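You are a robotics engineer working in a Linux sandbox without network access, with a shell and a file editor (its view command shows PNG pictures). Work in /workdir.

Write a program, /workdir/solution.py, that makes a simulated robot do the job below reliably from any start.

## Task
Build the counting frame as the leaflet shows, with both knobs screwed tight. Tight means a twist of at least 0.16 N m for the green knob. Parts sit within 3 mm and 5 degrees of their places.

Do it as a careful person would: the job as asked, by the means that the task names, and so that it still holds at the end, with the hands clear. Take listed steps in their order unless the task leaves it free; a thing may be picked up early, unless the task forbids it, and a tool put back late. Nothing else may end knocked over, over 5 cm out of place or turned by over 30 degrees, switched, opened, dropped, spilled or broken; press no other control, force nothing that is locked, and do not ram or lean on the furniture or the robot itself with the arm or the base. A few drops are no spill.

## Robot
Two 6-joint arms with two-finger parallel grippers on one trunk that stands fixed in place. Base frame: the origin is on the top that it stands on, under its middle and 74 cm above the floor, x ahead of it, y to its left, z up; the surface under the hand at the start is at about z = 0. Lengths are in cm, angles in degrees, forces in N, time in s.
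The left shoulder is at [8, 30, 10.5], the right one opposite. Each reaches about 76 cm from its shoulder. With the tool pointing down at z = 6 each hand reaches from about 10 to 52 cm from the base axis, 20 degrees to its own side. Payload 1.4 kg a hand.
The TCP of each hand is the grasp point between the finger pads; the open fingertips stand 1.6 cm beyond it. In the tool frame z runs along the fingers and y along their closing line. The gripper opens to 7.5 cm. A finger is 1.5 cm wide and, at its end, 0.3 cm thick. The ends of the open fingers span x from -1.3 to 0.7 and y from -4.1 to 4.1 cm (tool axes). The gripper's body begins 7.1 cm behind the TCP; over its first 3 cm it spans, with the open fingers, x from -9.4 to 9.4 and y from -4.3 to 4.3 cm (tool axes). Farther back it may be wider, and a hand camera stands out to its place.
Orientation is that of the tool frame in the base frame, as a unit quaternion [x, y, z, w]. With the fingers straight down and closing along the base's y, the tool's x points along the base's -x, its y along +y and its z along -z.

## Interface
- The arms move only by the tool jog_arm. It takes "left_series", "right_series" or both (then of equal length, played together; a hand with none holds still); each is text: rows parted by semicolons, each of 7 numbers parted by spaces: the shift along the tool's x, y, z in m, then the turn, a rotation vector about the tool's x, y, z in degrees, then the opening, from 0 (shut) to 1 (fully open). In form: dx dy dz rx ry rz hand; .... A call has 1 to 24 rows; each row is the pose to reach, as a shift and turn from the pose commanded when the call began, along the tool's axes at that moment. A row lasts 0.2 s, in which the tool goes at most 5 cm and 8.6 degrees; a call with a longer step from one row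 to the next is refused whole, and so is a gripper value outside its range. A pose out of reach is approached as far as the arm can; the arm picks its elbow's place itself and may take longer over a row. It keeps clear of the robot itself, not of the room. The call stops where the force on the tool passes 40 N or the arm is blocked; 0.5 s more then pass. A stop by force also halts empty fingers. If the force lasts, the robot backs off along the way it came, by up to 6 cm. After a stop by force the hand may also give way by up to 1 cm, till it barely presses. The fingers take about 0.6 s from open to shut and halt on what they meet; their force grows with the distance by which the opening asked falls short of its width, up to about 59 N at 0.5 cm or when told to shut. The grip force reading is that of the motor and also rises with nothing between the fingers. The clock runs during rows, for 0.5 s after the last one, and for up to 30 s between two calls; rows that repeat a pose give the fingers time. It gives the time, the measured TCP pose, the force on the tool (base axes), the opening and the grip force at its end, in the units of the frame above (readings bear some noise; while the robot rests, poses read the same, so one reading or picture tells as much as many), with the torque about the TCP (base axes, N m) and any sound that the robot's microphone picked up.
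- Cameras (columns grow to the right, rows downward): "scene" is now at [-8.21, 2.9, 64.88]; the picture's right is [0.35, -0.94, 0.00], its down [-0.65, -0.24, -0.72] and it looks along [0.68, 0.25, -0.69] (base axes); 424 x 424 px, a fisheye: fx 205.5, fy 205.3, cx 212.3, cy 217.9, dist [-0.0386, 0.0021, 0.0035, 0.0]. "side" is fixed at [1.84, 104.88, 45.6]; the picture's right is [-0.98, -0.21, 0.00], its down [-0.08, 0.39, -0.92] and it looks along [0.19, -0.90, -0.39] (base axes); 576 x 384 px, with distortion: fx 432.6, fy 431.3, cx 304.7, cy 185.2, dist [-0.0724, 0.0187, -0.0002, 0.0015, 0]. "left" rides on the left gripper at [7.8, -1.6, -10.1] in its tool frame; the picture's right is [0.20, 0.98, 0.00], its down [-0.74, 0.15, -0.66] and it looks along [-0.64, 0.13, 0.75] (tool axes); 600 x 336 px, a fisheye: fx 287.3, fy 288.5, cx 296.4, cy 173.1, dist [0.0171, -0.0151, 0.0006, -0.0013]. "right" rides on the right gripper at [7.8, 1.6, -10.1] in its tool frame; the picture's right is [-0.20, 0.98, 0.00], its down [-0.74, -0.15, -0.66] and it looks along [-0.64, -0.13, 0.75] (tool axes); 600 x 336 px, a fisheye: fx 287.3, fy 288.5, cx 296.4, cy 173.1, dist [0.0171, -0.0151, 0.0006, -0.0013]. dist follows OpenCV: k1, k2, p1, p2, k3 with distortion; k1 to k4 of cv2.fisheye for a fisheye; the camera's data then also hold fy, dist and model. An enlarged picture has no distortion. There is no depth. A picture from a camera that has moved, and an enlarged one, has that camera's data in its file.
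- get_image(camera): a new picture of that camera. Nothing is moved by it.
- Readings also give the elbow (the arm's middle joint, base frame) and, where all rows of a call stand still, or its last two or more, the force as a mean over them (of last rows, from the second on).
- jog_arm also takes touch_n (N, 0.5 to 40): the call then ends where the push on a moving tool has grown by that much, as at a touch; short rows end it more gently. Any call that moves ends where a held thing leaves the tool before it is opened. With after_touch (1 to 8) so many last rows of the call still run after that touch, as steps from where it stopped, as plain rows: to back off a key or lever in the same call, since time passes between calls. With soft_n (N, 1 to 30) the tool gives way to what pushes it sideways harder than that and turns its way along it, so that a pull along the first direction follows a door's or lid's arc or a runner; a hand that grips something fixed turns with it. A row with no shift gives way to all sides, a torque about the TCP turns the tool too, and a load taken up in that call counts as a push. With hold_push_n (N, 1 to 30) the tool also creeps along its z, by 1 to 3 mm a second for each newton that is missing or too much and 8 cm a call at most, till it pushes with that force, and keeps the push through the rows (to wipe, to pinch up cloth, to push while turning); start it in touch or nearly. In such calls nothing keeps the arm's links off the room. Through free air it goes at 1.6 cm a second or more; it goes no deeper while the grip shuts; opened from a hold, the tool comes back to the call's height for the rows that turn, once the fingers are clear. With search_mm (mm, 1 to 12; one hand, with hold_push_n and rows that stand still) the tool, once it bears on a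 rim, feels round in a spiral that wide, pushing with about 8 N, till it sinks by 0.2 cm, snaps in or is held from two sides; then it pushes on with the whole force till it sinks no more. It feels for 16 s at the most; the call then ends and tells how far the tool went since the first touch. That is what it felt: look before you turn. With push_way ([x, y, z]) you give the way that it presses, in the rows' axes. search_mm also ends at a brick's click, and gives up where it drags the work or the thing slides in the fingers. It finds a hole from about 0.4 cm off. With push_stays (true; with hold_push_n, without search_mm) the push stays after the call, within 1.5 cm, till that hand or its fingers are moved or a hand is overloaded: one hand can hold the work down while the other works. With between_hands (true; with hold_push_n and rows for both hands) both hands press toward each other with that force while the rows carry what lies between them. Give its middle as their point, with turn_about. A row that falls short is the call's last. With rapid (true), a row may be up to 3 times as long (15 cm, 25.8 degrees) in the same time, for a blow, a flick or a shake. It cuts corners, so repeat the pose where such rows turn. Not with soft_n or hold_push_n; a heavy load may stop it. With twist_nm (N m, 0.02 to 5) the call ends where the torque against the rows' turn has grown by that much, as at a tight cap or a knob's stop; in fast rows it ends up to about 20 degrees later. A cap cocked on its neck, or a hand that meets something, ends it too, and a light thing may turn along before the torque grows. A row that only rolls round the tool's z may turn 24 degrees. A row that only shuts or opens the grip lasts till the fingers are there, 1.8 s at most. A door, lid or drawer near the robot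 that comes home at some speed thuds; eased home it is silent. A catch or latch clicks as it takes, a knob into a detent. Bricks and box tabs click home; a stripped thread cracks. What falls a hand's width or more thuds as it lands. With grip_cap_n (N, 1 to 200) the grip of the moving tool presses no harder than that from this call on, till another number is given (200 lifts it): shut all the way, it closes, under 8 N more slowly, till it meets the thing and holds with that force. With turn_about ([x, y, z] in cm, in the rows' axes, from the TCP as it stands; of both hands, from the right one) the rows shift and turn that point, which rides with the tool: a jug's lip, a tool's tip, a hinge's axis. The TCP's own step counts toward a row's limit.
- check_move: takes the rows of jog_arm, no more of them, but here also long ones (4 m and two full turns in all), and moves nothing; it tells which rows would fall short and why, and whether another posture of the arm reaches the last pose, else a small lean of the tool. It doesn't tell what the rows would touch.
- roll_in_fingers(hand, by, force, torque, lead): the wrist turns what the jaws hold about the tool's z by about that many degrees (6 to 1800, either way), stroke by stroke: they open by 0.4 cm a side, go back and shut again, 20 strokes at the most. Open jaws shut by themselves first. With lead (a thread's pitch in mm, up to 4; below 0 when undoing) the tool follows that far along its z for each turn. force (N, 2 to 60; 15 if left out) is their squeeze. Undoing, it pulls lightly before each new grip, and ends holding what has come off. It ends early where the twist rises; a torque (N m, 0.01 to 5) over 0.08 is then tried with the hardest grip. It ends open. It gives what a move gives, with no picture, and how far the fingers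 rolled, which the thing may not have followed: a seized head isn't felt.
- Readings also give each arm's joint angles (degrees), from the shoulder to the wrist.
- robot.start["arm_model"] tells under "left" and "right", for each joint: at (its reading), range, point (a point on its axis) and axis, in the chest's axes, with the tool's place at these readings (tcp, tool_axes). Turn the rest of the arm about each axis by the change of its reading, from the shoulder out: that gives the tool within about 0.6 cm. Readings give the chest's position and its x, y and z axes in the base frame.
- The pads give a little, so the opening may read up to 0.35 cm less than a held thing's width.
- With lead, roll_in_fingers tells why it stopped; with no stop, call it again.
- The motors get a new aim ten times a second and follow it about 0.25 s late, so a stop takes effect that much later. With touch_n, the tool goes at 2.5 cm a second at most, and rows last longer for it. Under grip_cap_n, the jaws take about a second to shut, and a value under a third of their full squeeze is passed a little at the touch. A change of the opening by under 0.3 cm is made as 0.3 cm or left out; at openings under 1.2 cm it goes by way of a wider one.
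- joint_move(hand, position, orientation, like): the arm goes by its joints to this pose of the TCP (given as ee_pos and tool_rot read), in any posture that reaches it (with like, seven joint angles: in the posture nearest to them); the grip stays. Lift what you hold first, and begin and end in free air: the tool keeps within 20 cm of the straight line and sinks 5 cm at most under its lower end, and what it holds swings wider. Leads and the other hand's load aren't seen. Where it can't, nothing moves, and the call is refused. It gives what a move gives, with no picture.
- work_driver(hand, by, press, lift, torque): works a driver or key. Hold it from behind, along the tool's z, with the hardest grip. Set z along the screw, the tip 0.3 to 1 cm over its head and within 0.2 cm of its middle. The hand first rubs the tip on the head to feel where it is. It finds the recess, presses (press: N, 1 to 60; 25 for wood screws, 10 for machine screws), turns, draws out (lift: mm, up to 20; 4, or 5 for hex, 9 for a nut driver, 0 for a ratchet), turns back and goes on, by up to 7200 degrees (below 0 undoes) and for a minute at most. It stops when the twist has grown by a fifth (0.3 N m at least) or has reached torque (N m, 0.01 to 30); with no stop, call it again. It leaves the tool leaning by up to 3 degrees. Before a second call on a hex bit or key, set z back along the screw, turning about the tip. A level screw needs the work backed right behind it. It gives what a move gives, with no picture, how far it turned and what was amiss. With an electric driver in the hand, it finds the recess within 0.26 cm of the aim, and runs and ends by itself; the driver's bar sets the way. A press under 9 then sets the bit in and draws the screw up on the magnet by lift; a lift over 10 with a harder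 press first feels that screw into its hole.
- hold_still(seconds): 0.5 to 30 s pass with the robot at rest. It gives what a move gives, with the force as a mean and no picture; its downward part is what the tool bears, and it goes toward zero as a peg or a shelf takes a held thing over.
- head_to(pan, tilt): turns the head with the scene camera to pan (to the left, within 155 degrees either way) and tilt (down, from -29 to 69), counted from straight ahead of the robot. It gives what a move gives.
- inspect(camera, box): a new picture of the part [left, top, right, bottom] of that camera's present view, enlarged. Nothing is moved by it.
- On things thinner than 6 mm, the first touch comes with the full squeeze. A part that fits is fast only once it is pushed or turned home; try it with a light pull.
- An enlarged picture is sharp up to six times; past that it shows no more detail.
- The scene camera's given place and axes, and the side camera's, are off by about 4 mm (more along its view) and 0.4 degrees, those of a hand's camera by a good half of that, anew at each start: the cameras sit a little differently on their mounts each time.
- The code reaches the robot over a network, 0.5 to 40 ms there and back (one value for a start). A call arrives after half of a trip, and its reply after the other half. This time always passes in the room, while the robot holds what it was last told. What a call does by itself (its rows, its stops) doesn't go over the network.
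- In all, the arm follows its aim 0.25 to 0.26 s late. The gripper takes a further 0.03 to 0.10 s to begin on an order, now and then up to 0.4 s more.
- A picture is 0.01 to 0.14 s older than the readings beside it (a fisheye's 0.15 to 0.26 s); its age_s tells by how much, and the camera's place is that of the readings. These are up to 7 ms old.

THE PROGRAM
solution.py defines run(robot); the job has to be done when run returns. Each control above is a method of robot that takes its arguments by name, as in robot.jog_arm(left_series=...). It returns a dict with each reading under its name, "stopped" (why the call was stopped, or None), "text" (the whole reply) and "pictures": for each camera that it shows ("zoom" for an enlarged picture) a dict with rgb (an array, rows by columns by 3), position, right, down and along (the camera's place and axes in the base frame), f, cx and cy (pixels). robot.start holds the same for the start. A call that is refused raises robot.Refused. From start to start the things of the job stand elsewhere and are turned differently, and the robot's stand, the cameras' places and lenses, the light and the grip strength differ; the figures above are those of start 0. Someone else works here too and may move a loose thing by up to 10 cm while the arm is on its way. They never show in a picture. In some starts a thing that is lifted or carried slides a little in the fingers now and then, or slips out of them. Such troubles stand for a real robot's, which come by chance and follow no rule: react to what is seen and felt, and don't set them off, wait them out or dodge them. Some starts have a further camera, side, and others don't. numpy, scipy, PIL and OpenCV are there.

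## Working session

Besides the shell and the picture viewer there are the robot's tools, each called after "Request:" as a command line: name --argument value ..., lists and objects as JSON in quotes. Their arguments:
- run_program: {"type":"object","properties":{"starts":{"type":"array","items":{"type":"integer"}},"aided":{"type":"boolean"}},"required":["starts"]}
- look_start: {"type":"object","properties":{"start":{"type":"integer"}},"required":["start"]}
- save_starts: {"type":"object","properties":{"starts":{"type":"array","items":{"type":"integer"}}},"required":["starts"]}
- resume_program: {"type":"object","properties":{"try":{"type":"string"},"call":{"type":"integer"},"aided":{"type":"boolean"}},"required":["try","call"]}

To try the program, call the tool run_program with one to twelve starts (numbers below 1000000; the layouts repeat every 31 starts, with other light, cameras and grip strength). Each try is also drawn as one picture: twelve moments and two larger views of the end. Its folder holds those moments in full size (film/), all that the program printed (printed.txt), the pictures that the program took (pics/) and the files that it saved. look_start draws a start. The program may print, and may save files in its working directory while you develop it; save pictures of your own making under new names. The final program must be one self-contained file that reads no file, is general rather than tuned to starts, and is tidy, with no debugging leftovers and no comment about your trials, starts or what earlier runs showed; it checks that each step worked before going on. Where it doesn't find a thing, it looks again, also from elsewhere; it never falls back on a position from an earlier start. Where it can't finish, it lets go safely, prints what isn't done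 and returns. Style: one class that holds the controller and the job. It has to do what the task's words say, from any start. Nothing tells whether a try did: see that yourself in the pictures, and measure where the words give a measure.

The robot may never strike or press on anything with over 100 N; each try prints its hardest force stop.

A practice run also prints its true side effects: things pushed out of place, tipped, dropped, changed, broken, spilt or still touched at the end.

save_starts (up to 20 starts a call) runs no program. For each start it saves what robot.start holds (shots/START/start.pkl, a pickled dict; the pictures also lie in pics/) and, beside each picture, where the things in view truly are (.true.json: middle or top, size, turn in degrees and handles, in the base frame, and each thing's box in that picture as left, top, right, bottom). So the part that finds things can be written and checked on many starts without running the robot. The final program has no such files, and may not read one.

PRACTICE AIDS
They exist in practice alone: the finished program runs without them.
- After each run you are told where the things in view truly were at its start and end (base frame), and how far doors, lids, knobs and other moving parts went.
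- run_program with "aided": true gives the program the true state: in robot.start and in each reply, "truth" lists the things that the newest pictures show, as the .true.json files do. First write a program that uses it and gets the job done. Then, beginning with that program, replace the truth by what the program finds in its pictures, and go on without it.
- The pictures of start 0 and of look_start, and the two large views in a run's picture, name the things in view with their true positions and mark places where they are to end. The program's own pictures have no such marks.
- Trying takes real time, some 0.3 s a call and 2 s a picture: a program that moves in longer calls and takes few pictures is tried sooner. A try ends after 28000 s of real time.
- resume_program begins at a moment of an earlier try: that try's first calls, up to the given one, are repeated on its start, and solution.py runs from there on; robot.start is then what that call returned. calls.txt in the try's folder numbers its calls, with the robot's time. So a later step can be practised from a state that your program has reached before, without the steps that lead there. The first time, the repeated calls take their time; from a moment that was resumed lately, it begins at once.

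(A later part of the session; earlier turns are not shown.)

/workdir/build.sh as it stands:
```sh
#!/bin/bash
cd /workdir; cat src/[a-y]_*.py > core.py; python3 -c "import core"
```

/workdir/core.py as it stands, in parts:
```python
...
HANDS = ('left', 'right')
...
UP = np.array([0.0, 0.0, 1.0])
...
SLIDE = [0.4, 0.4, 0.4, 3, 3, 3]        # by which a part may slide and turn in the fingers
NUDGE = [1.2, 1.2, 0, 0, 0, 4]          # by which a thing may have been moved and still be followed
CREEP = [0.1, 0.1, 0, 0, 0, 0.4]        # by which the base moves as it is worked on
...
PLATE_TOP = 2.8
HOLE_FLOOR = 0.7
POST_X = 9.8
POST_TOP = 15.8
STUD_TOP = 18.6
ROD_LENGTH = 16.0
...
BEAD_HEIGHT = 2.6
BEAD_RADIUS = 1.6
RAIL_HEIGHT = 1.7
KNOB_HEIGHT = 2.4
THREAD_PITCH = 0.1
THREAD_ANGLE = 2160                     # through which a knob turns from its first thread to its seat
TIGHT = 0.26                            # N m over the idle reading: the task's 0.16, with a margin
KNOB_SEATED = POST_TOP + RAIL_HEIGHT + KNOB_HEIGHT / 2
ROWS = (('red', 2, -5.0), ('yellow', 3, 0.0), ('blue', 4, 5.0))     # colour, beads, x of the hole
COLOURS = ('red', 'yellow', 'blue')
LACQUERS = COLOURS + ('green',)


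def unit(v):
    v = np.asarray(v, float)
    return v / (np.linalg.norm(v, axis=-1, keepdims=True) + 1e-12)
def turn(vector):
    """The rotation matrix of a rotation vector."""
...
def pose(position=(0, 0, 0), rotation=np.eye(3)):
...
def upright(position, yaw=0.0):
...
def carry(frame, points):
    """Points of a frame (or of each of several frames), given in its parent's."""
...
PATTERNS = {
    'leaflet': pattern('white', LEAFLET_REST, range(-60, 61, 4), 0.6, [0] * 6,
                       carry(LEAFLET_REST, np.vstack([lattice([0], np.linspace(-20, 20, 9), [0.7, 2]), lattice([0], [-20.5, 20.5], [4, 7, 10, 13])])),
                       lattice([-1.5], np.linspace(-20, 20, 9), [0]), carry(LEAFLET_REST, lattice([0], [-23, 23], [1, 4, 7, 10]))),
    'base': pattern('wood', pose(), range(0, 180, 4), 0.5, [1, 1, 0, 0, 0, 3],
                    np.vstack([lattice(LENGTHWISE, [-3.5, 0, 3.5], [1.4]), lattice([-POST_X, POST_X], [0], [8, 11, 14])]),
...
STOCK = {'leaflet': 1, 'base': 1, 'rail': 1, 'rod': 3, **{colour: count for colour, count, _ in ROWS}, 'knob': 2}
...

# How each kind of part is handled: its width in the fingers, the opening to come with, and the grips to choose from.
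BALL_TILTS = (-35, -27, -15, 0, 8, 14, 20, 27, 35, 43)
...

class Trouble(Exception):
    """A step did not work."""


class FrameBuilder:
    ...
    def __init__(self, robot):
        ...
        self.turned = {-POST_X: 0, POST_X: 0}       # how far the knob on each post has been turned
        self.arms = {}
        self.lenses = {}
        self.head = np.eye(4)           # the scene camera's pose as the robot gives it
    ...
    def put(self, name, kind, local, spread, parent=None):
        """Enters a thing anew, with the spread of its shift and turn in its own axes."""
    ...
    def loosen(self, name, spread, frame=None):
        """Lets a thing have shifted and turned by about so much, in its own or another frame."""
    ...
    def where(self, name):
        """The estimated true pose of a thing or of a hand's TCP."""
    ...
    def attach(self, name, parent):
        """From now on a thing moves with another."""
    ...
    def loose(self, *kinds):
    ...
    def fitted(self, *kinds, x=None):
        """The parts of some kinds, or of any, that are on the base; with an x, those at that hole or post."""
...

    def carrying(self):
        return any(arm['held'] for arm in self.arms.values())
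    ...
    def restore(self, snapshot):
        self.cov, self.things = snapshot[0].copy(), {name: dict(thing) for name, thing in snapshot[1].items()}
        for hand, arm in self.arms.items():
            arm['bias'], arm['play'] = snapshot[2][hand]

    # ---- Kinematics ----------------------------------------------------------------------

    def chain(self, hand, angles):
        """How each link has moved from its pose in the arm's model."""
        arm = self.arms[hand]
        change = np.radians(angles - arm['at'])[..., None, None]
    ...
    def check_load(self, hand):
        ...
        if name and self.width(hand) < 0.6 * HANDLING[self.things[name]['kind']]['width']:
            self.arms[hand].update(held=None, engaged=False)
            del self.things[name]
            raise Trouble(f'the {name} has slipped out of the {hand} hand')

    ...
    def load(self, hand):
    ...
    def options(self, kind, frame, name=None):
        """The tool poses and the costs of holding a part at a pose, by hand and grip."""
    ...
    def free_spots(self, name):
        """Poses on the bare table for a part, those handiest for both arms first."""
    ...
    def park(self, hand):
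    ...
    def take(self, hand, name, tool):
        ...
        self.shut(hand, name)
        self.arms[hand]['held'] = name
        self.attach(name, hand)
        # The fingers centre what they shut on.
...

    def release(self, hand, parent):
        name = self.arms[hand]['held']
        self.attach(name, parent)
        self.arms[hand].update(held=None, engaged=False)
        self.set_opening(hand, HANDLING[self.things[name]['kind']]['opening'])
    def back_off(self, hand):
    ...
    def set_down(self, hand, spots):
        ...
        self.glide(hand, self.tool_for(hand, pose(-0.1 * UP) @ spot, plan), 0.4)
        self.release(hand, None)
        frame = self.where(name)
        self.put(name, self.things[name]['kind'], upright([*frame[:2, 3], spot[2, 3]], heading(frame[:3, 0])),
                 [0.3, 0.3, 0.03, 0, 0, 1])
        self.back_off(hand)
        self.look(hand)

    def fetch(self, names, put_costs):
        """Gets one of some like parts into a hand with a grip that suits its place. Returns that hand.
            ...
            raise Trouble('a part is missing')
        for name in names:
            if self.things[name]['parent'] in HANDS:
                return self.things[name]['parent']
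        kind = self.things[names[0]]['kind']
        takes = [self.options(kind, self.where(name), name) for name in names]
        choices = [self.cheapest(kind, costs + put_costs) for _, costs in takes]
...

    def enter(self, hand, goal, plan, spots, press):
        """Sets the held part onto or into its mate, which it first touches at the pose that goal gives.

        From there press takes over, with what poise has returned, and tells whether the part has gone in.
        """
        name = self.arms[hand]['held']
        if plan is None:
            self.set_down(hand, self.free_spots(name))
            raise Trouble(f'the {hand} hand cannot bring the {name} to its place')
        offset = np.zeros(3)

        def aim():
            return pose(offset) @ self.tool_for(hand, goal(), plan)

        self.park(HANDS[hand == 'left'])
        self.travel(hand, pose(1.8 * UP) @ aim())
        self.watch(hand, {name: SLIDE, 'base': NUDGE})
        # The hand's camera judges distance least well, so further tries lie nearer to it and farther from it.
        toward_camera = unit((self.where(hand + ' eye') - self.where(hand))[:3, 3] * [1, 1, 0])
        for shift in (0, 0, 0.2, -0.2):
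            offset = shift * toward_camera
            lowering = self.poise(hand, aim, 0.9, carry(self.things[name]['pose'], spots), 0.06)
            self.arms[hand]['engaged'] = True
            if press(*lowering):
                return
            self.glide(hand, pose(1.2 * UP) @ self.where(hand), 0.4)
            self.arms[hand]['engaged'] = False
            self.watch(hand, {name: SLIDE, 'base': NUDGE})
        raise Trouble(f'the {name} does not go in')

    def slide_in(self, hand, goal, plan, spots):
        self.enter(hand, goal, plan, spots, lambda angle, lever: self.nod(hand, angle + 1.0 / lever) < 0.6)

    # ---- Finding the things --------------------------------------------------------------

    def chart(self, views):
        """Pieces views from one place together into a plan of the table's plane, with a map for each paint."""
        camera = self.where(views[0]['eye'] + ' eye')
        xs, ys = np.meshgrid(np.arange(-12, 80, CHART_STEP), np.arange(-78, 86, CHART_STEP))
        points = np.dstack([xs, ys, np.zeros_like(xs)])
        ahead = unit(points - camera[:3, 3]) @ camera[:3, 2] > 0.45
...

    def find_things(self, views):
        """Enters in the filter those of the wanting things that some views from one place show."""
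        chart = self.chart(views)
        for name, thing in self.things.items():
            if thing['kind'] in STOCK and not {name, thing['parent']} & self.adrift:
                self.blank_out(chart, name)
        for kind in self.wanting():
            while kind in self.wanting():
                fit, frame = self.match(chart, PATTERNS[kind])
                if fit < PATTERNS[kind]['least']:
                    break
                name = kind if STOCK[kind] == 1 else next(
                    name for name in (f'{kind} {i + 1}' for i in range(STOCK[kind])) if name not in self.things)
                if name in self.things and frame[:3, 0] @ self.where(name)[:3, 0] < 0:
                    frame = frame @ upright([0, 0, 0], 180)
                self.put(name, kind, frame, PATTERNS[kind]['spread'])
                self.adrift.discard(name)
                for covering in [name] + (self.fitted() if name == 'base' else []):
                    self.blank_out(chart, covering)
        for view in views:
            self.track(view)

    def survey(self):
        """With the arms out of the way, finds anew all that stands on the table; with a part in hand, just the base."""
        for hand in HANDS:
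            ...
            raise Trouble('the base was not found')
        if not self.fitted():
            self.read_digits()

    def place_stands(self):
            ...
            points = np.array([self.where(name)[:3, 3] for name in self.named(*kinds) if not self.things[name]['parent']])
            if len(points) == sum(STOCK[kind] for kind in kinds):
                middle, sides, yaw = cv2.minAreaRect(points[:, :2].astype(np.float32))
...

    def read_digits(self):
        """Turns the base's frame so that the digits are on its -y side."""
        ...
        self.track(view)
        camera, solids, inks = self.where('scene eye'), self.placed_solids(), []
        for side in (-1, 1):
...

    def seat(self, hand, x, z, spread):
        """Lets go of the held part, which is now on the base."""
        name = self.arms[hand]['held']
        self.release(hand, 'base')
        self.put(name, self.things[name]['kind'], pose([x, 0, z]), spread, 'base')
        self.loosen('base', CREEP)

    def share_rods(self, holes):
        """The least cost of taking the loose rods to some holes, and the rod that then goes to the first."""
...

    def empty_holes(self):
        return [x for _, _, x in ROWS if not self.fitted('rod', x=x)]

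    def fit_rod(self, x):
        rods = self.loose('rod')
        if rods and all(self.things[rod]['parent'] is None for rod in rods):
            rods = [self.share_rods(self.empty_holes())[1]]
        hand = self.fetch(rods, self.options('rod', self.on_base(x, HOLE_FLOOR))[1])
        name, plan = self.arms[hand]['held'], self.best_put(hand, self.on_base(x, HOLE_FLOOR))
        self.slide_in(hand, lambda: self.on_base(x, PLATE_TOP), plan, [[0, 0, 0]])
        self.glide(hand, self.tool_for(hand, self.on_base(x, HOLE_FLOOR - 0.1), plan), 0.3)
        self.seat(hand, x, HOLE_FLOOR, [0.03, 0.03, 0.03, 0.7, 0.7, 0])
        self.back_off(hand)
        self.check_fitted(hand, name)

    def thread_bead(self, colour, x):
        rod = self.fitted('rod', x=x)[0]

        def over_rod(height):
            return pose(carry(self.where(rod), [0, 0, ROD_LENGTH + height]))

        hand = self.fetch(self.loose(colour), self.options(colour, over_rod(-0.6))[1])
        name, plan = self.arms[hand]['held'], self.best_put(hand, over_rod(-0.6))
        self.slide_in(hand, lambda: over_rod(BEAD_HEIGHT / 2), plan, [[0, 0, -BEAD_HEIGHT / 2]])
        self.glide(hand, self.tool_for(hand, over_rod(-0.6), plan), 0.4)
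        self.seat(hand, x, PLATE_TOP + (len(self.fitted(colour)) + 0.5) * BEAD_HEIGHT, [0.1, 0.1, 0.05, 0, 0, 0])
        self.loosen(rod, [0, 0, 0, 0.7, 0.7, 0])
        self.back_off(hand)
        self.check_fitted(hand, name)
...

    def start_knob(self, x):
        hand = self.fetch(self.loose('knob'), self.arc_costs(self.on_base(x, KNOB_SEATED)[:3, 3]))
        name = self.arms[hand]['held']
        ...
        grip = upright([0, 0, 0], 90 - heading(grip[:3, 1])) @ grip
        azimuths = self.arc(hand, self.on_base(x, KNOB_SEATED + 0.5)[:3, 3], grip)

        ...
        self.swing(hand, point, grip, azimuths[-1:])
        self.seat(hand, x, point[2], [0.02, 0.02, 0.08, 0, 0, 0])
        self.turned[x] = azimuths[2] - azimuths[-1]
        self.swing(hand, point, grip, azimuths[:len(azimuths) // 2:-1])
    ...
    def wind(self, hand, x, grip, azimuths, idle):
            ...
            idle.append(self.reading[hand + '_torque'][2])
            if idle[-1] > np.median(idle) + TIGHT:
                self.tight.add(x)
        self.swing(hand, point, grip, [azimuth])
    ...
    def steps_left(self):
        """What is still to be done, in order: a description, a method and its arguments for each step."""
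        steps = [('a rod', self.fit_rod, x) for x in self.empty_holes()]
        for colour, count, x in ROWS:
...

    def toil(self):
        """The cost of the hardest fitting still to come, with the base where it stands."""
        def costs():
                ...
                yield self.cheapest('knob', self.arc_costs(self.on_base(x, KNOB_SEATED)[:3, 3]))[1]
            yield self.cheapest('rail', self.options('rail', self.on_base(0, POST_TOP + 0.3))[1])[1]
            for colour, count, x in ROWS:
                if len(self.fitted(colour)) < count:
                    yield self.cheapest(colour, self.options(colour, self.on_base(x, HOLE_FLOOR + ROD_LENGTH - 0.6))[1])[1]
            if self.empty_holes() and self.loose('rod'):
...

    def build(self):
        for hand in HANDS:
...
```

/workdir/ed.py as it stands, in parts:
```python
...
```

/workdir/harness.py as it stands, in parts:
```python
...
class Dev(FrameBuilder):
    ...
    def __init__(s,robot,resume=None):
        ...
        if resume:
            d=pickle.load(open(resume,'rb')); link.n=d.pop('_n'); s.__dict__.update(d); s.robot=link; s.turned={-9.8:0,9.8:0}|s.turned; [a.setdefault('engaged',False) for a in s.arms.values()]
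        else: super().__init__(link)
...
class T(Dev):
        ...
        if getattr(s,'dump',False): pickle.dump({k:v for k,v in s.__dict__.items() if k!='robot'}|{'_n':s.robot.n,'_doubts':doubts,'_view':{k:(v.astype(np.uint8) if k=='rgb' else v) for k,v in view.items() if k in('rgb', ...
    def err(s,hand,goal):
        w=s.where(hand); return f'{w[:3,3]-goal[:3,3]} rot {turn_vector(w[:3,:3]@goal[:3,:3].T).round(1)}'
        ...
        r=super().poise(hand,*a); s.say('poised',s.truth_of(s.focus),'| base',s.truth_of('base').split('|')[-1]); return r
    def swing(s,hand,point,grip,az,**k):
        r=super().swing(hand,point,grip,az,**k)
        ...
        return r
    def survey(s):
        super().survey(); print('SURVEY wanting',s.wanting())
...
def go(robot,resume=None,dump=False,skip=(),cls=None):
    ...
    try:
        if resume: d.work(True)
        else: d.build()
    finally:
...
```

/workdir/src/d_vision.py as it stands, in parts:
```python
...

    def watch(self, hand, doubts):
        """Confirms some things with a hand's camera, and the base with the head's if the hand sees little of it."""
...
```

```bash
cd /workdir; cp -r src /tmp/src_ctx6a; cat > /tmp/e.py <<'E'
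from ed import *
sub('a',"LACQUERS = COLOURS + ('green',)\n","""LACQUERS = COLOURS + ('green',)
PLACES = ([('rod', x, HOLE_FLOOR) for _, _, x in ROWS]               # kind, x and z, in the leaflet's order
          + [(colour, x, PLATE_TOP + (i + 0.5) * BEAD_HEIGHT) for colour, count, x in ROWS for i in range(count)]
          + [('rail', 0.0, POST_TOP)] + [('knob', x, KNOB_STARTED) for x in (-POST_X, POST_X)])
""")
sub('a',"ROWS = (('red'","KNOB_STARTED = KNOB_SEATED + THREAD_PITCH * THREAD_ANGLE / 360\nROWS = (('red'")
between('a',"# How each kind of part is handled","class Trouble",'''# How each kind of part is handled: its width in the fingers, the opening to come with, its play on the base,
# the turns about its z that leave it the same, and the grips to choose from.
BALL_TILTS = (-35, -27, -15, 0, 8, 14, 20, 27, 35, 43)
HANDLING = {
    'base': dict(width=1.7, opening=4.0, spins=[0], grips=np.vstack([
        upright([x, 0, 0], azimuth) @ grips((0, 12.5, 14), (0, 12.5, 26))
        for x in (-POST_X, POST_X) for azimuth in range(0, 360, 20)])),
    'rod': dict(width=0.9, opening=3.0, play=[0.03, 0.03, 0.03, 0.7, 0.7, 0], spins=range(0, 360, 15), grips=grips(
        (0, 14, 14), (0, 12.5, 8), (0, 12.5, 14), (0, 12.5, 20), (0, 11, 26), (0, 14, 26), (0, 12.5, 35))),
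    'rail': dict(width=3.1, opening=5.2, play=[0.03, 0.03, 0.05, 0, 0, 0.2], spins=[0, 180],
                 grips=grips(*[(x, 1.3, tilt) for x in (0, -5, 5) for tilt in (14, 20, 27, 35, 43)])),
    'knob': dict(width=2.65, opening=4.6, play=[0.02, 0.02, 0.1, 0, 0, 0], spins=range(0, 360, 15),
                 grips=grips(*[(0, 0.2, tilt) for tilt in BALL_TILTS])),
    **{colour: dict(width=3.05, opening=4.8, play=[0.1, 0.1, 0.05, 0, 0, 0], spins=range(0, 360, 15),
                    grips=grips(*[(0, 0, tilt) for tilt in BALL_TILTS])) for colour in COLOURS},
}


''')
sub('a',"        self.arms = {}\n","        self.setbacks = 0               # troubles since the last step that worked\n        self.arms = {}\n")
sub('b',"    def carrying(self):",'''    def vacant(self):
        """The places on the base that are still empty."""
        return [(kind, x, z) for kind, x, z in PLACES
                if all(abs(self.things[name]['pose'][2, 3] - z) > 1.2 for name in self.fitted(kind, x=x))]

    def put_on_base(self, name, kind, x, z):
        self.put(name, kind, pose([x, 0, z]), HANDLING[kind]['play'], 'base')

    def spare_name(self, kind):
        if STOCK[kind] == 1:
            return kind
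        return next(name for name in (f'{kind} {i + 1}' for i in range(STOCK[kind])) if name not in self.things)

    def carrying(self):''')
sub('c',"""            self.arms[hand].update(held=None, engaged=False)
            del self.things[name]
""","""            self.release(hand)
""")
# handling
sub('f',"""    def release(self, hand, parent):
        name = self.arms[hand]['held']
        self.attach(name, parent)
""","""    def release(self, hand):
        name = self.arms[hand]['held']
        self.attach(name, None)
""")
sub('f',"        self.release(hand, None)\n","        self.release(hand)\n")
sub('f',"        self.arms[hand]['held'] = name\n","        self.arms[hand].update(held=name, origin=self.where(name))\n")
sub('f','''    def fetch(self, names, put_costs):''','''    def put_back(self, hand):
        """Stands the held part where it was taken from, or else on the bare table."""
        self.set_down(hand, [self.arms[hand]['origin'], *self.free_spots(self.arms[hand]['held'])])

    def fetch(self, names, put_costs):''')
sub('f',"""        for name in names:
            if self.things[name]['parent'] in HANDS:
                return self.things[name]['parent']
        kind = self.things[names[0]]['kind']
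""","""        for hand, arm in self.arms.items():
            if arm['held'] in names:
                self.loosen(arm['held'], 2 * np.array(SLIDE), self.where(hand))
                self.watch(hand, {arm['held']: SLIDE})
                return hand
        kind = self.things[names[0]]['kind']
        put_costs = put_costs + self.setbacks * self.random.random(put_costs.shape)     # to try other grips
""")
between('f',"    def enter(self","XXXX" and None,'''    def enter(self, hand, goal, plan, spots, press):
        """Sets the held part onto or into its mate, which it first touches at the pose that goal gives.

        From there press takes over, with what poise has returned, and tells whether the part has gone in.
        """
        name = self.arms[hand]['held']
        if plan is None:
            raise Trouble(f'the {hand} hand cannot bring the {name} to its place')
        offset = np.zeros(3)

        def aim():
            return pose(offset) @ self.tool_for(hand, goal(), plan)

        self.park(HANDS[hand == 'left'])
        self.travel(hand, pose(1.8 * UP) @ aim())
        self.watch(hand, {name: SLIDE, 'base': NUDGE})
        # The hand's camera judges distance least well, so further tries lie nearer to it and farther from it.
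        ahead = unit((self.where(hand + ' eye') - self.where(hand))[:3, 3] * [1, 1, 0])
        aside = np.cross(UP, ahead)
        for offset in (0 * ahead, 0 * ahead, 0.22 * ahead, -0.22 * ahead, 0.22 * aside, -0.22 * aside):
            lowering = self.poise(hand, aim, 0.9, carry(self.things[name]['pose'], spots), 0.06)
            self.arms[hand]['engaged'] = True
            if press(*lowering):
                return
            self.glide(hand, pose((aim()[2, 3] + 1.2 - self.where(hand)[2, 3]) * UP) @ self.where(hand), 0.4)
            self.arms[hand]['engaged'] = False
            self.watch(hand, {name: SLIDE, 'base': NUDGE})
        raise Trouble(f'the {name} does not go in')

    def slide_in(self, hand, goal, depth, spots):
        """Enters the held part at the pose that goal gives, and lowers it from there by a depth."""
        name, plan = self.arms[hand]['held'], self.best_put(hand, pose(-depth * UP) @ goal())

        def press(angle, lever):
            if self.nod(hand, angle + 1.0 / lever) > 0.6:
                return False
            self.glide(hand, self.tool_for(hand, pose(-(depth + 0.2) * UP) @ goal(), plan), 0.3)
            self.look(hand)
            return self.where(name)[2, 3] < goal()[2, 3] - depth + 0.45

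        self.enter(hand, goal, plan, spots, press)

''')
# survey
between('g',"    def find_things(self","    def survey(",'''    def find_things(self, views):
        """Enters in the filter those of the wanting things that some views from one place show."""
        chart = self.chart(views)
        for name, thing in self.things.items():
            if thing['kind'] in STOCK and not {name, thing['parent']} & self.adrift:
                self.blank_out(chart, name)
        for kind in STOCK:
            while kind in self.wanting():
                fit, frame = self.match(chart, PATTERNS[kind])
                if fit < PATTERNS[kind]['least']:
                    break
                name = self.spare_name(kind)
                if name in self.things and frame[:3, 0] @ self.where(name)[:3, 0] < 0:
                    frame = frame @ upright([0, 0, 0], 180)
                self.put(name, kind, frame, PATTERNS[kind]['spread'])
                self.adrift.discard(name)
                if name == 'base':
                    self.read_base()
                for covering in [name] + (self.fitted() if name == 'base' else []):
                    self.blank_out(chart, covering)
        for view in views:
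            self.track(view)

''')
sub('g',"""        if not self.fitted():
            self.read_digits()
""","")
sub('g',"""            if len(points) == sum(STOCK[kind] for kind in kinds):""","""            if stand not in self.things and len(points) > 0.8 * sum(STOCK[kind] for kind in kinds):""")
between('g',"    def read_digits(","        camera, solids, inks",'''    def read_base(self):
        """Finds out from the head's view which parts are on the base, and which way round it stands."""
        view = self.picture('scene', self.corners('base'))
        support = self.track(view)
        if self.belief(*support.get('base', (0, 0))) < 0.3:
            raise Trouble('the base is not seen clearly')
        for name in self.fitted():
            if self.belief(*support.get(name, (0, 0))) < 0.18:
                del self.things[name]
        if not self.fitted():
            self.read_digits(view)
        for kind, x, z in self.vacant():
            if kind not in self.wanting():
                break
            name = self.spare_name(kind)
            self.put_on_base(name, kind, x, z)
            if not self.shows(view, name):
                del self.things[name]
                break
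        for kind, x, _ in self.vacant():
            if kind == 'knob':
                self.turned[x] = 0
                self.tight.discard(x)

    def read_digits(self, view):
        """Turns the base's frame so that the digits are on its -y side."""
''')
sub('d',"    def watch(self, hand, doubts):",'''    def shows(self, view, name):
        """Tracks a view and tells whether a thing is plain to see in it."""
        share, count = self.track(view).get(name, (0, 0))
        return count >= 6 and share > 0.3

    def watch(self, hand, doubts):''')
# job
between('h',"    def seat(self","    def share_rods(",'''    def seat(self, hand, x, z):
        """Lets go of the held part, which is now on the base. Returns its name."""
        name = self.arms[hand]['held']
        self.release(hand)
        self.put_on_base(name, self.things[name]['kind'], x, z)
        self.loosen('base', CREEP)
        return name

    def leave(self, hand, name):
        """Backs off from a part and makes sure that it is in its place."""
        self.back_off(hand)
        if not self.shows(self.picture(hand), name) and not self.shows(self.head_view(self.corners('base')), name):
            raise Trouble(f'the {name} is not seen in its place')

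''')
between('h',"    def empty_holes(","    def swing(",'''    def empty_holes(self):
        return [x for kind, x, _ in self.vacant() if kind == 'rod']

    def fit_rod(self, _, x, z):
        rods = self.loose('rod')
        if rods and not self.carrying():
            rods = [self.share_rods(self.empty_holes())[1]]
        hand = self.fetch(rods, self.options('rod', self.on_base(x, z))[1])
        self.slide_in(hand, lambda: self.on_base(x, PLATE_TOP), PLATE_TOP - z, [[0, 0, 0]])
        self.leave(hand, self.seat(hand, x, z))

    def thread_bead(self, colour, x, z):
        rod = self.fitted('rod', x=x)[0]

        def on_top():
            return pose(carry(self.where(rod), [0, 0, ROD_LENGTH + BEAD_HEIGHT / 2]))

        hand = self.fetch(self.loose(colour), self.options(colour, pose(-THREADED * UP) @ on_top())[1])
        self.slide_in(hand, on_top, THREADED, [[0, 0, -BEAD_HEIGHT / 2]])
        self.loosen(rod, HANDLING['rod']['play'])
        self.leave(hand, self.seat(hand, x, z))

    def fit_rail(self, _, x, z):
        hand = self.fetch(self.loose('rail'), self.options('rail', self.on_base(x, z))[1])
        self.slide_in(hand, lambda: self.on_base(x, STUD_TOP), STUD_TOP - z, [[-POST_X, 0, 0], [POST_X, 0, 0]])
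        self.leave(hand, self.seat(hand, x, z))

''')
sub('a',"RAIL_HEIGHT = 1.7\n","THREADED = 1.7                          # how far a bead is led down its rod\nRAIL_HEIGHT = 1.7\n")
sub('h',"    def start_knob(self, x):\n","    def start_knob(self, _, x, z):\n")
sub('h',"self.on_base(x, KNOB_SEATED + 0.5)[:3, 3], grip)","self.on_base(x, z)[:3, 3], grip)")
sub('h',"        self.seat(hand, x, point[2], [0.02, 0.02, 0.08, 0, 0, 0])\n","        self.seat(hand, x, point[2])\n")
sub('h',"        self.back_off(hand)\n        self.check_fitted(hand, name)\n","        self.leave(hand, name)\n")
sub('h',"            if idle[-1] > np.median(idle) + TIGHT:\n","            if idle[-1] > np.median(idle) + TIGHT and idle[-2] > np.median(idle) + TIGHT / 2:\n")
between('h',"        steps = [('a rod'","    def toil(",'''        methods = dict(rod=self.fit_rod, rail=self.fit_rail, knob=self.start_knob)
        return ([(f'a {kind} bead' if kind in COLOURS else f'a {kind}', methods.get(kind, self.thread_bead), kind, x, z)
                 for kind, x, z in self.vacant()]
                + [('tightening a knob', self.tighten, x) for x in self.turned if x not in self.tight])

''')
sub('h',"self.on_base(0, POST_TOP + 0.3))[1])[1]","self.on_base(0, POST_TOP))[1])[1]")
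sub('h',"self.on_base(x, HOLE_FLOOR + ROD_LENGTH - 0.6))[1])[1]","self.on_base(x, HOLE_FLOOR + ROD_LENGTH - 0.4))[1])[1]")
sub('h',"            self.release(hand, 'base')\n        if not arm['held']","            self.release(hand)\n        if not arm['held']")
between('h',"    def build(self)",None,'''    def take_stock(self):
        """Draws the hands back and looks at everything anew. After a second setback, a held part is put back first."""
        for hand, arm in self.arms.items():
            self.withdraw(hand)
            if self.setbacks > 1 and arm['held'] and self.load(hand)[0] != 'rod':
                self.put_back(hand)
        self.survey()
        if not self.fitted('rail') and not self.carrying():
            self.shift_base()

    def attempt(self, action, *arguments):
        """Does something and tells whether it has worked."""
        try:
            action(*arguments)
            return True
        except (Trouble, self.robot.Refused) as trouble:
            print(f'Setback: {trouble}.')
            return False

    def work(self, surveyed=False):
        """Takes the steps in turn. It takes stock at first, after each setback and at the end."""
        for _ in range(60):
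            if self.setbacks > 5:
                return
            if not surveyed:
                worked = surveyed = self.attempt(self.take_stock)
                if worked and not self.steps_left():
                    return
            else:
                worked = self.attempt(*self.steps_left()[0][1:])
                surveyed = worked and bool(self.steps_left())
                if worked:
                    self.setbacks = 0
            self.setbacks += not worked

    def build(self):
        for hand in HANDS:
            self.track(self.picture(hand), [hand + ' finger+', hand + ' finger-'])
            self.attempt(self.rise, hand)
        self.work()
        self.finish()

    def finish(self):
        """Lets go of what is still held, takes the hands away and tells how the job stands."""
        for hand, arm in self.arms.items():
            self.attempt(self.withdraw, hand)
            if arm['held']:
                self.attempt(self.put_back, hand)
            self.attempt(self.park, hand)
        left = [description for description, *_ in self.steps_left()]
        print('Not done: ' + ', '.join(left) + '.' if left else 'The counting frame is built.')
''')
sub('harness.py',"        if resume: d.work(True)\n","        if resume: d.work(True); d.finish()\n")
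sub('harness.py',"s.turned={-9.8:0,9.8:0}|s.turned;","s.turned={-9.8:0,9.8:0}|s.turned; s.__dict__.setdefault('setbacks',0);")
sub('harness.py',"    def err(s,hand,goal):","    def shows(s,view,name):\n        r=s.track(view).get(name,(0,0)); s.say('shows',view['eye'],name,np.round(r,2)); return r[1]>=6 and r[0]>.3\n    def err(s,hand,goal):")
E
PYTHONPATH=. python3 /tmp/e.py; ./build.sh; grep -h -o "gf [0-9.]*" /dev/null; python3 - <<'E'
import pickle,glob
for f in sorted(glob.glob('/workdir/runs/02[289]*/log.pkl')):
    log=pickle.load(open(f,'rb')); print(f,[max(r.get(h+'_grip_force',0) for _,_,_,r in log) for h in('left','right')])
E
grep -h "done" runs/029_start1/printed.txt | head -3; awk '/nod short/{n=1;next} n==1&&/glide/{n=2;next} n==2&&/glide/{n=3;next} n==3&&/see/{print} {n=0}' runs/029_start{1,4,17}/printed.txt runs/028_start{3,10}/printed.txt | grep -oE "(rod|rail|red|blue|yellow|knob)[ 0-9]*:[0-9.]+/[0-9]+ \[" | tr '\n' ' '
```

```text
/workdir/runs/022_start0/log.pkl [60.0, 59.6]
/workdir/runs/028_start1/log.pkl [0, 0]
/workdir/runs/028_start10/log.pkl [53.8, 53.6]
/workdir/runs/028_start28/log.pkl [0, 0]
/workdir/runs/028_start3/log.pkl [60.0, 59.9]
/workdir/runs/029_start1/log.pkl [53.8, 53.5]
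/workdir/runs/029_start17/log.pkl [55.8, 55.7]
/workdir/runs/029_start28/log.pkl [59.6, 59.9]
/workdir/runs/029_start4/log.pkl [52.8, 52.9]
  done base: true [17.0, 12.4, 9.3] yaw -82.0 tilt 0 | est-true [-0.53 -0.18 -0.  ] lean 0.0
  done rod 3: true [16.4, 17.4, 8.7] yaw -36.0 tilt 0 | est-true [-0.05  0.13  0.01] lean 0.6
  done rod 2: true [17.0, 12.4, 8.7] yaw -51.0 tilt 0 | est-true [0.07 0.01 0.  ] lean 0.3
rod 3:0.58/76 [ rod 2:0.47/62 [ rod 1:0.40/64 [ yellow 3:0.68/25 [ blue 2:0.64/21 [ blue 3:0.65/25 [ blue 4:0.70/26 [ rod 1:0.60/57 [ rod 2:0.63/59 [ rod 3:0.66/58 [ yellow 1:0.67/24 [ blue 1:0.62/23 [ blue 3:0.65/26 [ rod 1:0.41/61 [ rod 2:0.59/59 [ rod 3:0.77/60 [ yellow 2:0.50/18 [ yellow 1:0.65/23 [ blue 3:0.73/13 [ blue 4:0.57/24 [ blue 2:0.61/26 [ rod 1:0.63/58 [ rod 3:0.42/67 [ rod 2:0.43/58 [ red 2:0.79/15 [ yellow 2:0.62/25 [ blue 4:0.58/25 [ blue 2:0.63/27 [ rod 1:0.41/20 [ rod 2:0.45/43 [ rod 3:0.44/46 [ yellow 1:0.69/18 [ yellow 3:0.62/24 [ blue 2:0.64/23 [ blue 4:0.68/26 [ Traceback (most recent call last):
  File "/tmp/e.py", line 27, in <module>
    sub('a',"        self.arms = {}\n","        self.setbacks = 0               # troubles since the last step that worked\n        self.arms = {}\n")
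    ~~~^^^^^^^^^^^^^^^^^^^^^^^^^^^^^^^^^^^^^^^^^^^^^^^^^^^^^^^^^^^^^^^^^^^^^^^^^^^^^^^^^^^^^^^^^^^^^^^^^^^^^^^^^^^^^^^^^^^^^^^^^^^^^^^^^^^^^^^^^^^^^^^
  File "/workdir/ed.py", line 3, in sub
    s=open(f).read(); assert s.count(a)>=1,(f,a); assert n==0 or s.count(a)==1,('many',f,a); open(f,'w').write(s.replace(a,b))
                             ^^^^^^^^^^^^^
AssertionError: ('/workdir/src/a_head.py', '        self.arms = {}\n')
```

```bash
cd /workdir; cp /tmp/src_ctx6a/*.py src/; sed -i "s/sub('a',\"        self.arms = {}/sub('b',\"        self.arms = {}/" /tmp/e.py; PYTHONPATH=. python3 /tmp/e.py && ./build.sh; python3 -m pyflakes core.py 2>/dev/null; sed -n '/def withdraw/,/def take_stock/p' src/h_job.py
```

```text
    def withdraw(self, hand):
        """Gets a hand clear of what it was working on. It keeps a part that it carries, unless that is on the base."""
        arm = self.arms[hand]
        if np.abs(self.true_angles(hand) - PARKED).max() < 10:
            return
        if arm['engaged']:
            self.release(hand)
        if not arm['held'] and arm['opening'] < 1:
            self.set_opening(hand, min(self.width(hand) + 2, FULL_OPENING))
        for goal in (pose(LIFT * UP) @ self.where(hand), self.where(hand) @ pose([0, 0, -3]))[::1 if arm['held'] else -1]:
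            if self.solve(hand, goal, self.true_angles(hand))[1][0] > -2:
                self.glide(hand, goal)
                return

    def take_stock(self):
```

```bash
cd /workdir; ls; ./build.sh; wc -l src/*.py core.py; cat solution.py; cat harness.py
```

```text
__pycache__
ana.py
build.sh
core.py
core_b.py
core_c.py
core_old.py
dev.py
ed.py
harness.py
kin.py
layouts.py
mont.py
pics
runs
shots
solution.py
src
start0
sw.sh
t1.py
t10.py
t11.py
t12.py
t13.py
t14.py
t15.py
t16.py
t17.py
t18.py
t19.py
t2.py
t20.py
t21.py
t22_knob.py
t23.py
t24.py
t25.py
t26.py
t27.py
t28.py
t3.py
t30.py
t31.py
t32.py
t33.py
t34.py
t35.py
t36.py
t37.py
t4.py
t5.py
t6.py
t7.py
t8.py
t9.py
vis0.py
   251 src/a_head.py
   230 src/b_state.py
   144 src/c_motion.py
   317 src/d_vision.py
   142 src/e_plan.py
   273 src/f_handle.py
   156 src/g_survey.py
   283 src/h_job.py
  1796 core.py
  3592 total
import sys; sys.path.insert(0,'/workdir')
from harness import *
def run(robot):
    go(robot,dump=True,skip=('tightening',))
"""development aids: logging, truth, overlays"""
import sys, time, pickle, json, os
sys.path.insert(0,'/workdir')
from core import *
import core
np.set_printoptions(precision=2,suppress=True,linewidth=170)
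class Link:
    def __init__(s,robot):
        s._r=robot; s.start=robot.start; s.Refused=robot.Refused; s.n=0; s.log=[]; s.truth=robot.start.get('truth'); s.t=0
    def __getattr__(s,name):
        def call(**k):
            t0=time.time(); r=getattr(s._r,name)(**k); s.n+=1; r['real']=time.time()-t0; r['wall']=time.time()
            if r.get('truth'): s.truth=r['truth']
            s.t=r.get('t',s.t)
            s.log.append((s.n,name,k,{a:b for a,b in r.items() if a not in('pictures',)}))
            if name in('jog_arm','joint_move','roll_in_fingers'):
                extra=[l for l in r['text'].split('\n') if not l.startswith(('left_','right_','chest','head','t:','truth')) and 'allow a turn' not in l and 'stops so far' not in l and 'mean' not in l]
                if extra or r['stopped']: print(f'  [{s.n}] !!',r['stopped'],extra)
            return r
        return call
class Dev(FrameBuilder):
    shots=True
    def __init__(s,robot,resume=None):
        link=robot if isinstance(robot,Link) else Link(robot)
        if resume:
            d=pickle.load(open(resume,'rb')); link.n=d.pop('_n'); s.__dict__.update(d); s.robot=link; s.turned={-9.8:0,9.8:0}|s.turned; s.__dict__.setdefault('setbacks',0); [a.setdefault('engaged',False) for a in s.arms.values()]
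        else: super().__init__(link)
    def checkpoint(s,tag):
        d={k:v for k,v in s.__dict__.items() if k!='robot'}; d['_n']=s.robot.n
        pickle.dump(d,open(f'ck_{s.robot.n}.pkl','wb')); print(f'== {tag}: call {s.robot.n} t={s.robot.t}')
    def save(s): pickle.dump(s.robot.log,open('log.pkl','wb'))
    def overlay(s,view,names=None):
        im=np.clip(view['rgb'][:,:,::-1],0,255).astype(np.uint8).copy()
        e=s.outline(view,names or [n for n in s.things if n in s.slots])
        for u in s.project(view,s.where(view['eye']+' eye'),e['points']): cv2.circle(im,tuple(int(x) for x in np.round(u*8)),6,(255,0,255),-1,cv2.LINE_AA,3)
        return im
    def track(s,view,names=None,**k):
        if getattr(s,'dump',False):
            pickle.dump({k:v for k,v in s.__dict__.items() if k!='robot'}|{'_n':s.robot.n,'_names':names,'_view':{k:(v.astype(np.uint8) if k=='rgb' else v) for k,v in view.items() if k in('rgb','eye','given','focal','centre','fisheye')}},open(f'tr_{s.robot.n:04d}.pkl','wb'))
        r=super().track(view,names,**k)
        if s.shots: cv2.imwrite(f'ov_{s.robot.n:04d}_{view["eye"]}.jpg',s.overlay(view,names),[1,88])
        return r
    def from_truth(s,tr,noise=0):
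        cnt={}; rods=[]; beads=[]
        for t in tr:
            n=t['name']; c=np.array(t['centre'],float); y=t['yaw']
            if 'base' in n: s.put('base','base',upright([c[0],c[1],0],y),[.1,.1,0,0,0,.5])
            elif 'rail' in n: s.put('rail','rail',upright([c[0],c[1],0],y),[.1,.1,0,0,0,.5])
            elif 'tray' in n: pass
            elif 'rod' in n: rods.append((c,y))
            else:
                k='knob' if 'knob' in n else n.split()[0]; cnt[k]=cnt.get(k,0)+1
                s.put(f'{k} {cnt[k]}',k,upright(c),[.1,.1,0,0,0,0])
                if k!='knob': beads.append((c,y))
        if beads: m=np.mean([c for c,y in beads],0); s.put('tray','tray',upright([m[0],m[1],0],beads[0][1]),[0]*6)
        m=np.mean([c for c,y in rods],0); s.put('holder','holder',upright([m[0],m[1],0],heading(rods[-1][0]-rods[0][0])),[0]*6)
        for i,(c,y) in enumerate(rods): s.put(f'rod {i+1}','rod',upright([c[0],c[1],.5]),[.3,.3,0,2,2,0])
    def true_of(s,name):
        w=s.where(name); kind=s.things[name]['kind']; key={'base':'base','rail':'rail','rod':'rod','knob':'knob'}.get(kind,kind)
        c=carry(w,{'base':[0,0,9.3],'rail':[0,0,.85],'rod':[0,0,8]}.get(kind,[0,0,0]))
        ts=[t for t in s.robot.truth or [] if key in t['name']]
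        if not ts: return None
        t=min(ts,key=lambda t:np.linalg.norm(c-t['centre']))
        return f"{name}: true {t['centre']} yaw {t['yaw']} tilt {t['tilt']} | est-true {c-t['centre']} lean {lean(w):.1f}"

class T(Dev):
    """prints what happens"""
    focus='base'; t0=time.time(); allswings=False; skip=()
    def steps_left(s): return [x for x in super().steps_left() if not any(k in x[0] for k in s.skip)]
    def say(s,*a): print(f'  [{s.robot.n}]',*a,flush=True)
    def truth_of(s,name):
        if name not in s.things: return ''
        r=s.true_of(name); return r or ''
    def track(s,view,names=None):
        a={n:s.where(n)[:3,3] for n in(s.focus,'base') if n in s.things}
        sup=super().track(view,names)
        s.say('see',view['eye'],f'f{view["focal"][0]:.0f}',' '.join(f'{k}:{v[0]:.2f}/{v[1]}'+(f' {s.where(k)[:3,3]-a[k]}' if k in a else '') for k,v in sorted(sup.items()) if k in a or v[0]<.25 and v[1]>10))
        return sup
    def confirm(s,view,doubts):
        log=[]; names=list(doubts); a={n:s.where(n)[:3,3] for n in names}
        def tr(view,names=None):
            r=FrameBuilder.track(s,view); log.append(' '.join(f'{r.get(n,(0,0))[0]:.2f}/{r.get(n,(0,0))[1]}' for n in doubts)); return r
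        s.pre_dump(view,doubts); s.track=tr
        try: return super().confirm(view,doubts)
        finally:
            del s.track; cv2.imwrite(f'ov_{s.robot.n:04d}_{view["eye"]}.jpg',s.overlay(view),[1,88])
            s.say('confirm',view['eye'],names,' | '.join(log),*[s.where(n)[:3,3]-a[n] for n in names])
    def pre_dump(s,view,doubts):
        if getattr(s,'dump',False): pickle.dump({k:v for k,v in s.__dict__.items() if k!='robot'}|{'_n':s.robot.n,'_doubts':doubts,'_view':{k:(v.astype(np.uint8) if k=='rgb' else v) for k,v in view.items() if k in('rgb','eye','given','focal','centre','fisheye')}},open(f'tr_{s.robot.n:04d}.pkl','wb'))
    def shows(s,view,name):
        r=s.track(view).get(name,(0,0)); s.say('shows',view['eye'],name,np.round(r,2)); return r[1]>=6 and r[0]>.3
    def err(s,hand,goal):
        w=s.where(hand); return f'{w[:3,3]-goal[:3,3]} rot {turn_vector(w[:3,:3]@goal[:3,:3].T).round(1)}'
    def settle(s,hand,posture,points,within):
        n=s.robot.n; e=s.astray(hand,posture,points); super().settle(hand,posture,points,within); s.say(f'settle x{s.robot.n-n} {e:.2f} -> {s.astray(hand,posture,points):.2f}')
    def nod(s,hand,angle):
        r=super().nod(hand,angle); s.say(f'nod short {r:.2f} F',s.reading[hand+'_wrist_force'],s.truth_of(s.focus)); return r
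    def glide(s,hand,goal,*a,**k):
        r=super().glide(hand,goal,*a,**k); s.say('glide',s.err(hand,goal),'F',s.reading[hand+'_wrist_force']); return r
    def travel(s,hand,goal):
        t=time.time(); super().travel(hand,goal); s.say('travel',hand,s.err(hand,goal) if np.ndim(goal)==2 else '',s.arms[hand]['angles'].round(),round(time.time()-t,1))
    def approach(s,hand,name,tool):
        s.focus=name; print('APPROACH',hand,name,tool[:3,3],'tilt',round(180-lean(tool))); super().approach(hand,name,tool); s.say('at',s.truth_of(name))
    def take(s,hand,name,tool):
        super().take(hand,name,tool); s.say('taken: width',s.width(hand),'grip',s.things[name]['pose'][:3,3],s.truth_of(name))
    def poise(s,hand,*a):
        r=super().poise(hand,*a); s.say('poised',s.truth_of(s.focus),'| base',s.truth_of('base').split('|')[-1]); return r
    def swing(s,hand,point,grip,az,**k):
        r=super().swing(hand,point,grip,az,**k)
        if 'push' in k or s.allswings: s.say('swing',k.get('push'),round(s.turned.get(s.things[s.focus]['pose'][0,3],0)),r,np.round([az[0],az[-1]]),'M',s.reading[hand+'_torque'],'F',s.reading[hand+'_wrist_force'],f'z {s.where(s.focus)[2,3]:.2f}',s.truth_of(s.focus).split(': ')[-1],s.truth_of('base').split(': ')[-1].split('|')[0])
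        return r
    def survey(s):
        super().survey(); print('SURVEY wanting',s.wanting())
        for n in s.named(*HANDLING): print('    ',s.truth_of(n) or (n,s.where(n)[:3,3]))
    def step(s,f,*a):
        s.checkpoint(f'{f.__name__}{a} real {time.time()-s.t0:.0f}'); f(*a); print('  done',s.truth_of(s.focus))
    def fit_rod(s,*a): s.step(super().fit_rod,*a)
    def thread_bead(s,*a): s.step(super().thread_bead,*a)
    def fit_rail(s,*a): s.step(super().fit_rail,*a)
    def start_knob(s,*a): s.step(super().start_knob,*a)
    def tighten(s,*a): s.step(super().tighten,*a)
    def shift_base(s,*a): s.step(super().shift_base,*a)
def go(robot,resume=None,dump=False,skip=(),cls=None):
    d=(cls or T)(robot,resume=resume); d.dump=dump; d.skip=skip
    try:
        if resume: d.work(True); d.finish()
        else: d.build()
    finally:
        d.save(); print('real time',round(time.time()-T.t0),'calls',d.robot.n,'t',d.robot.t)
```

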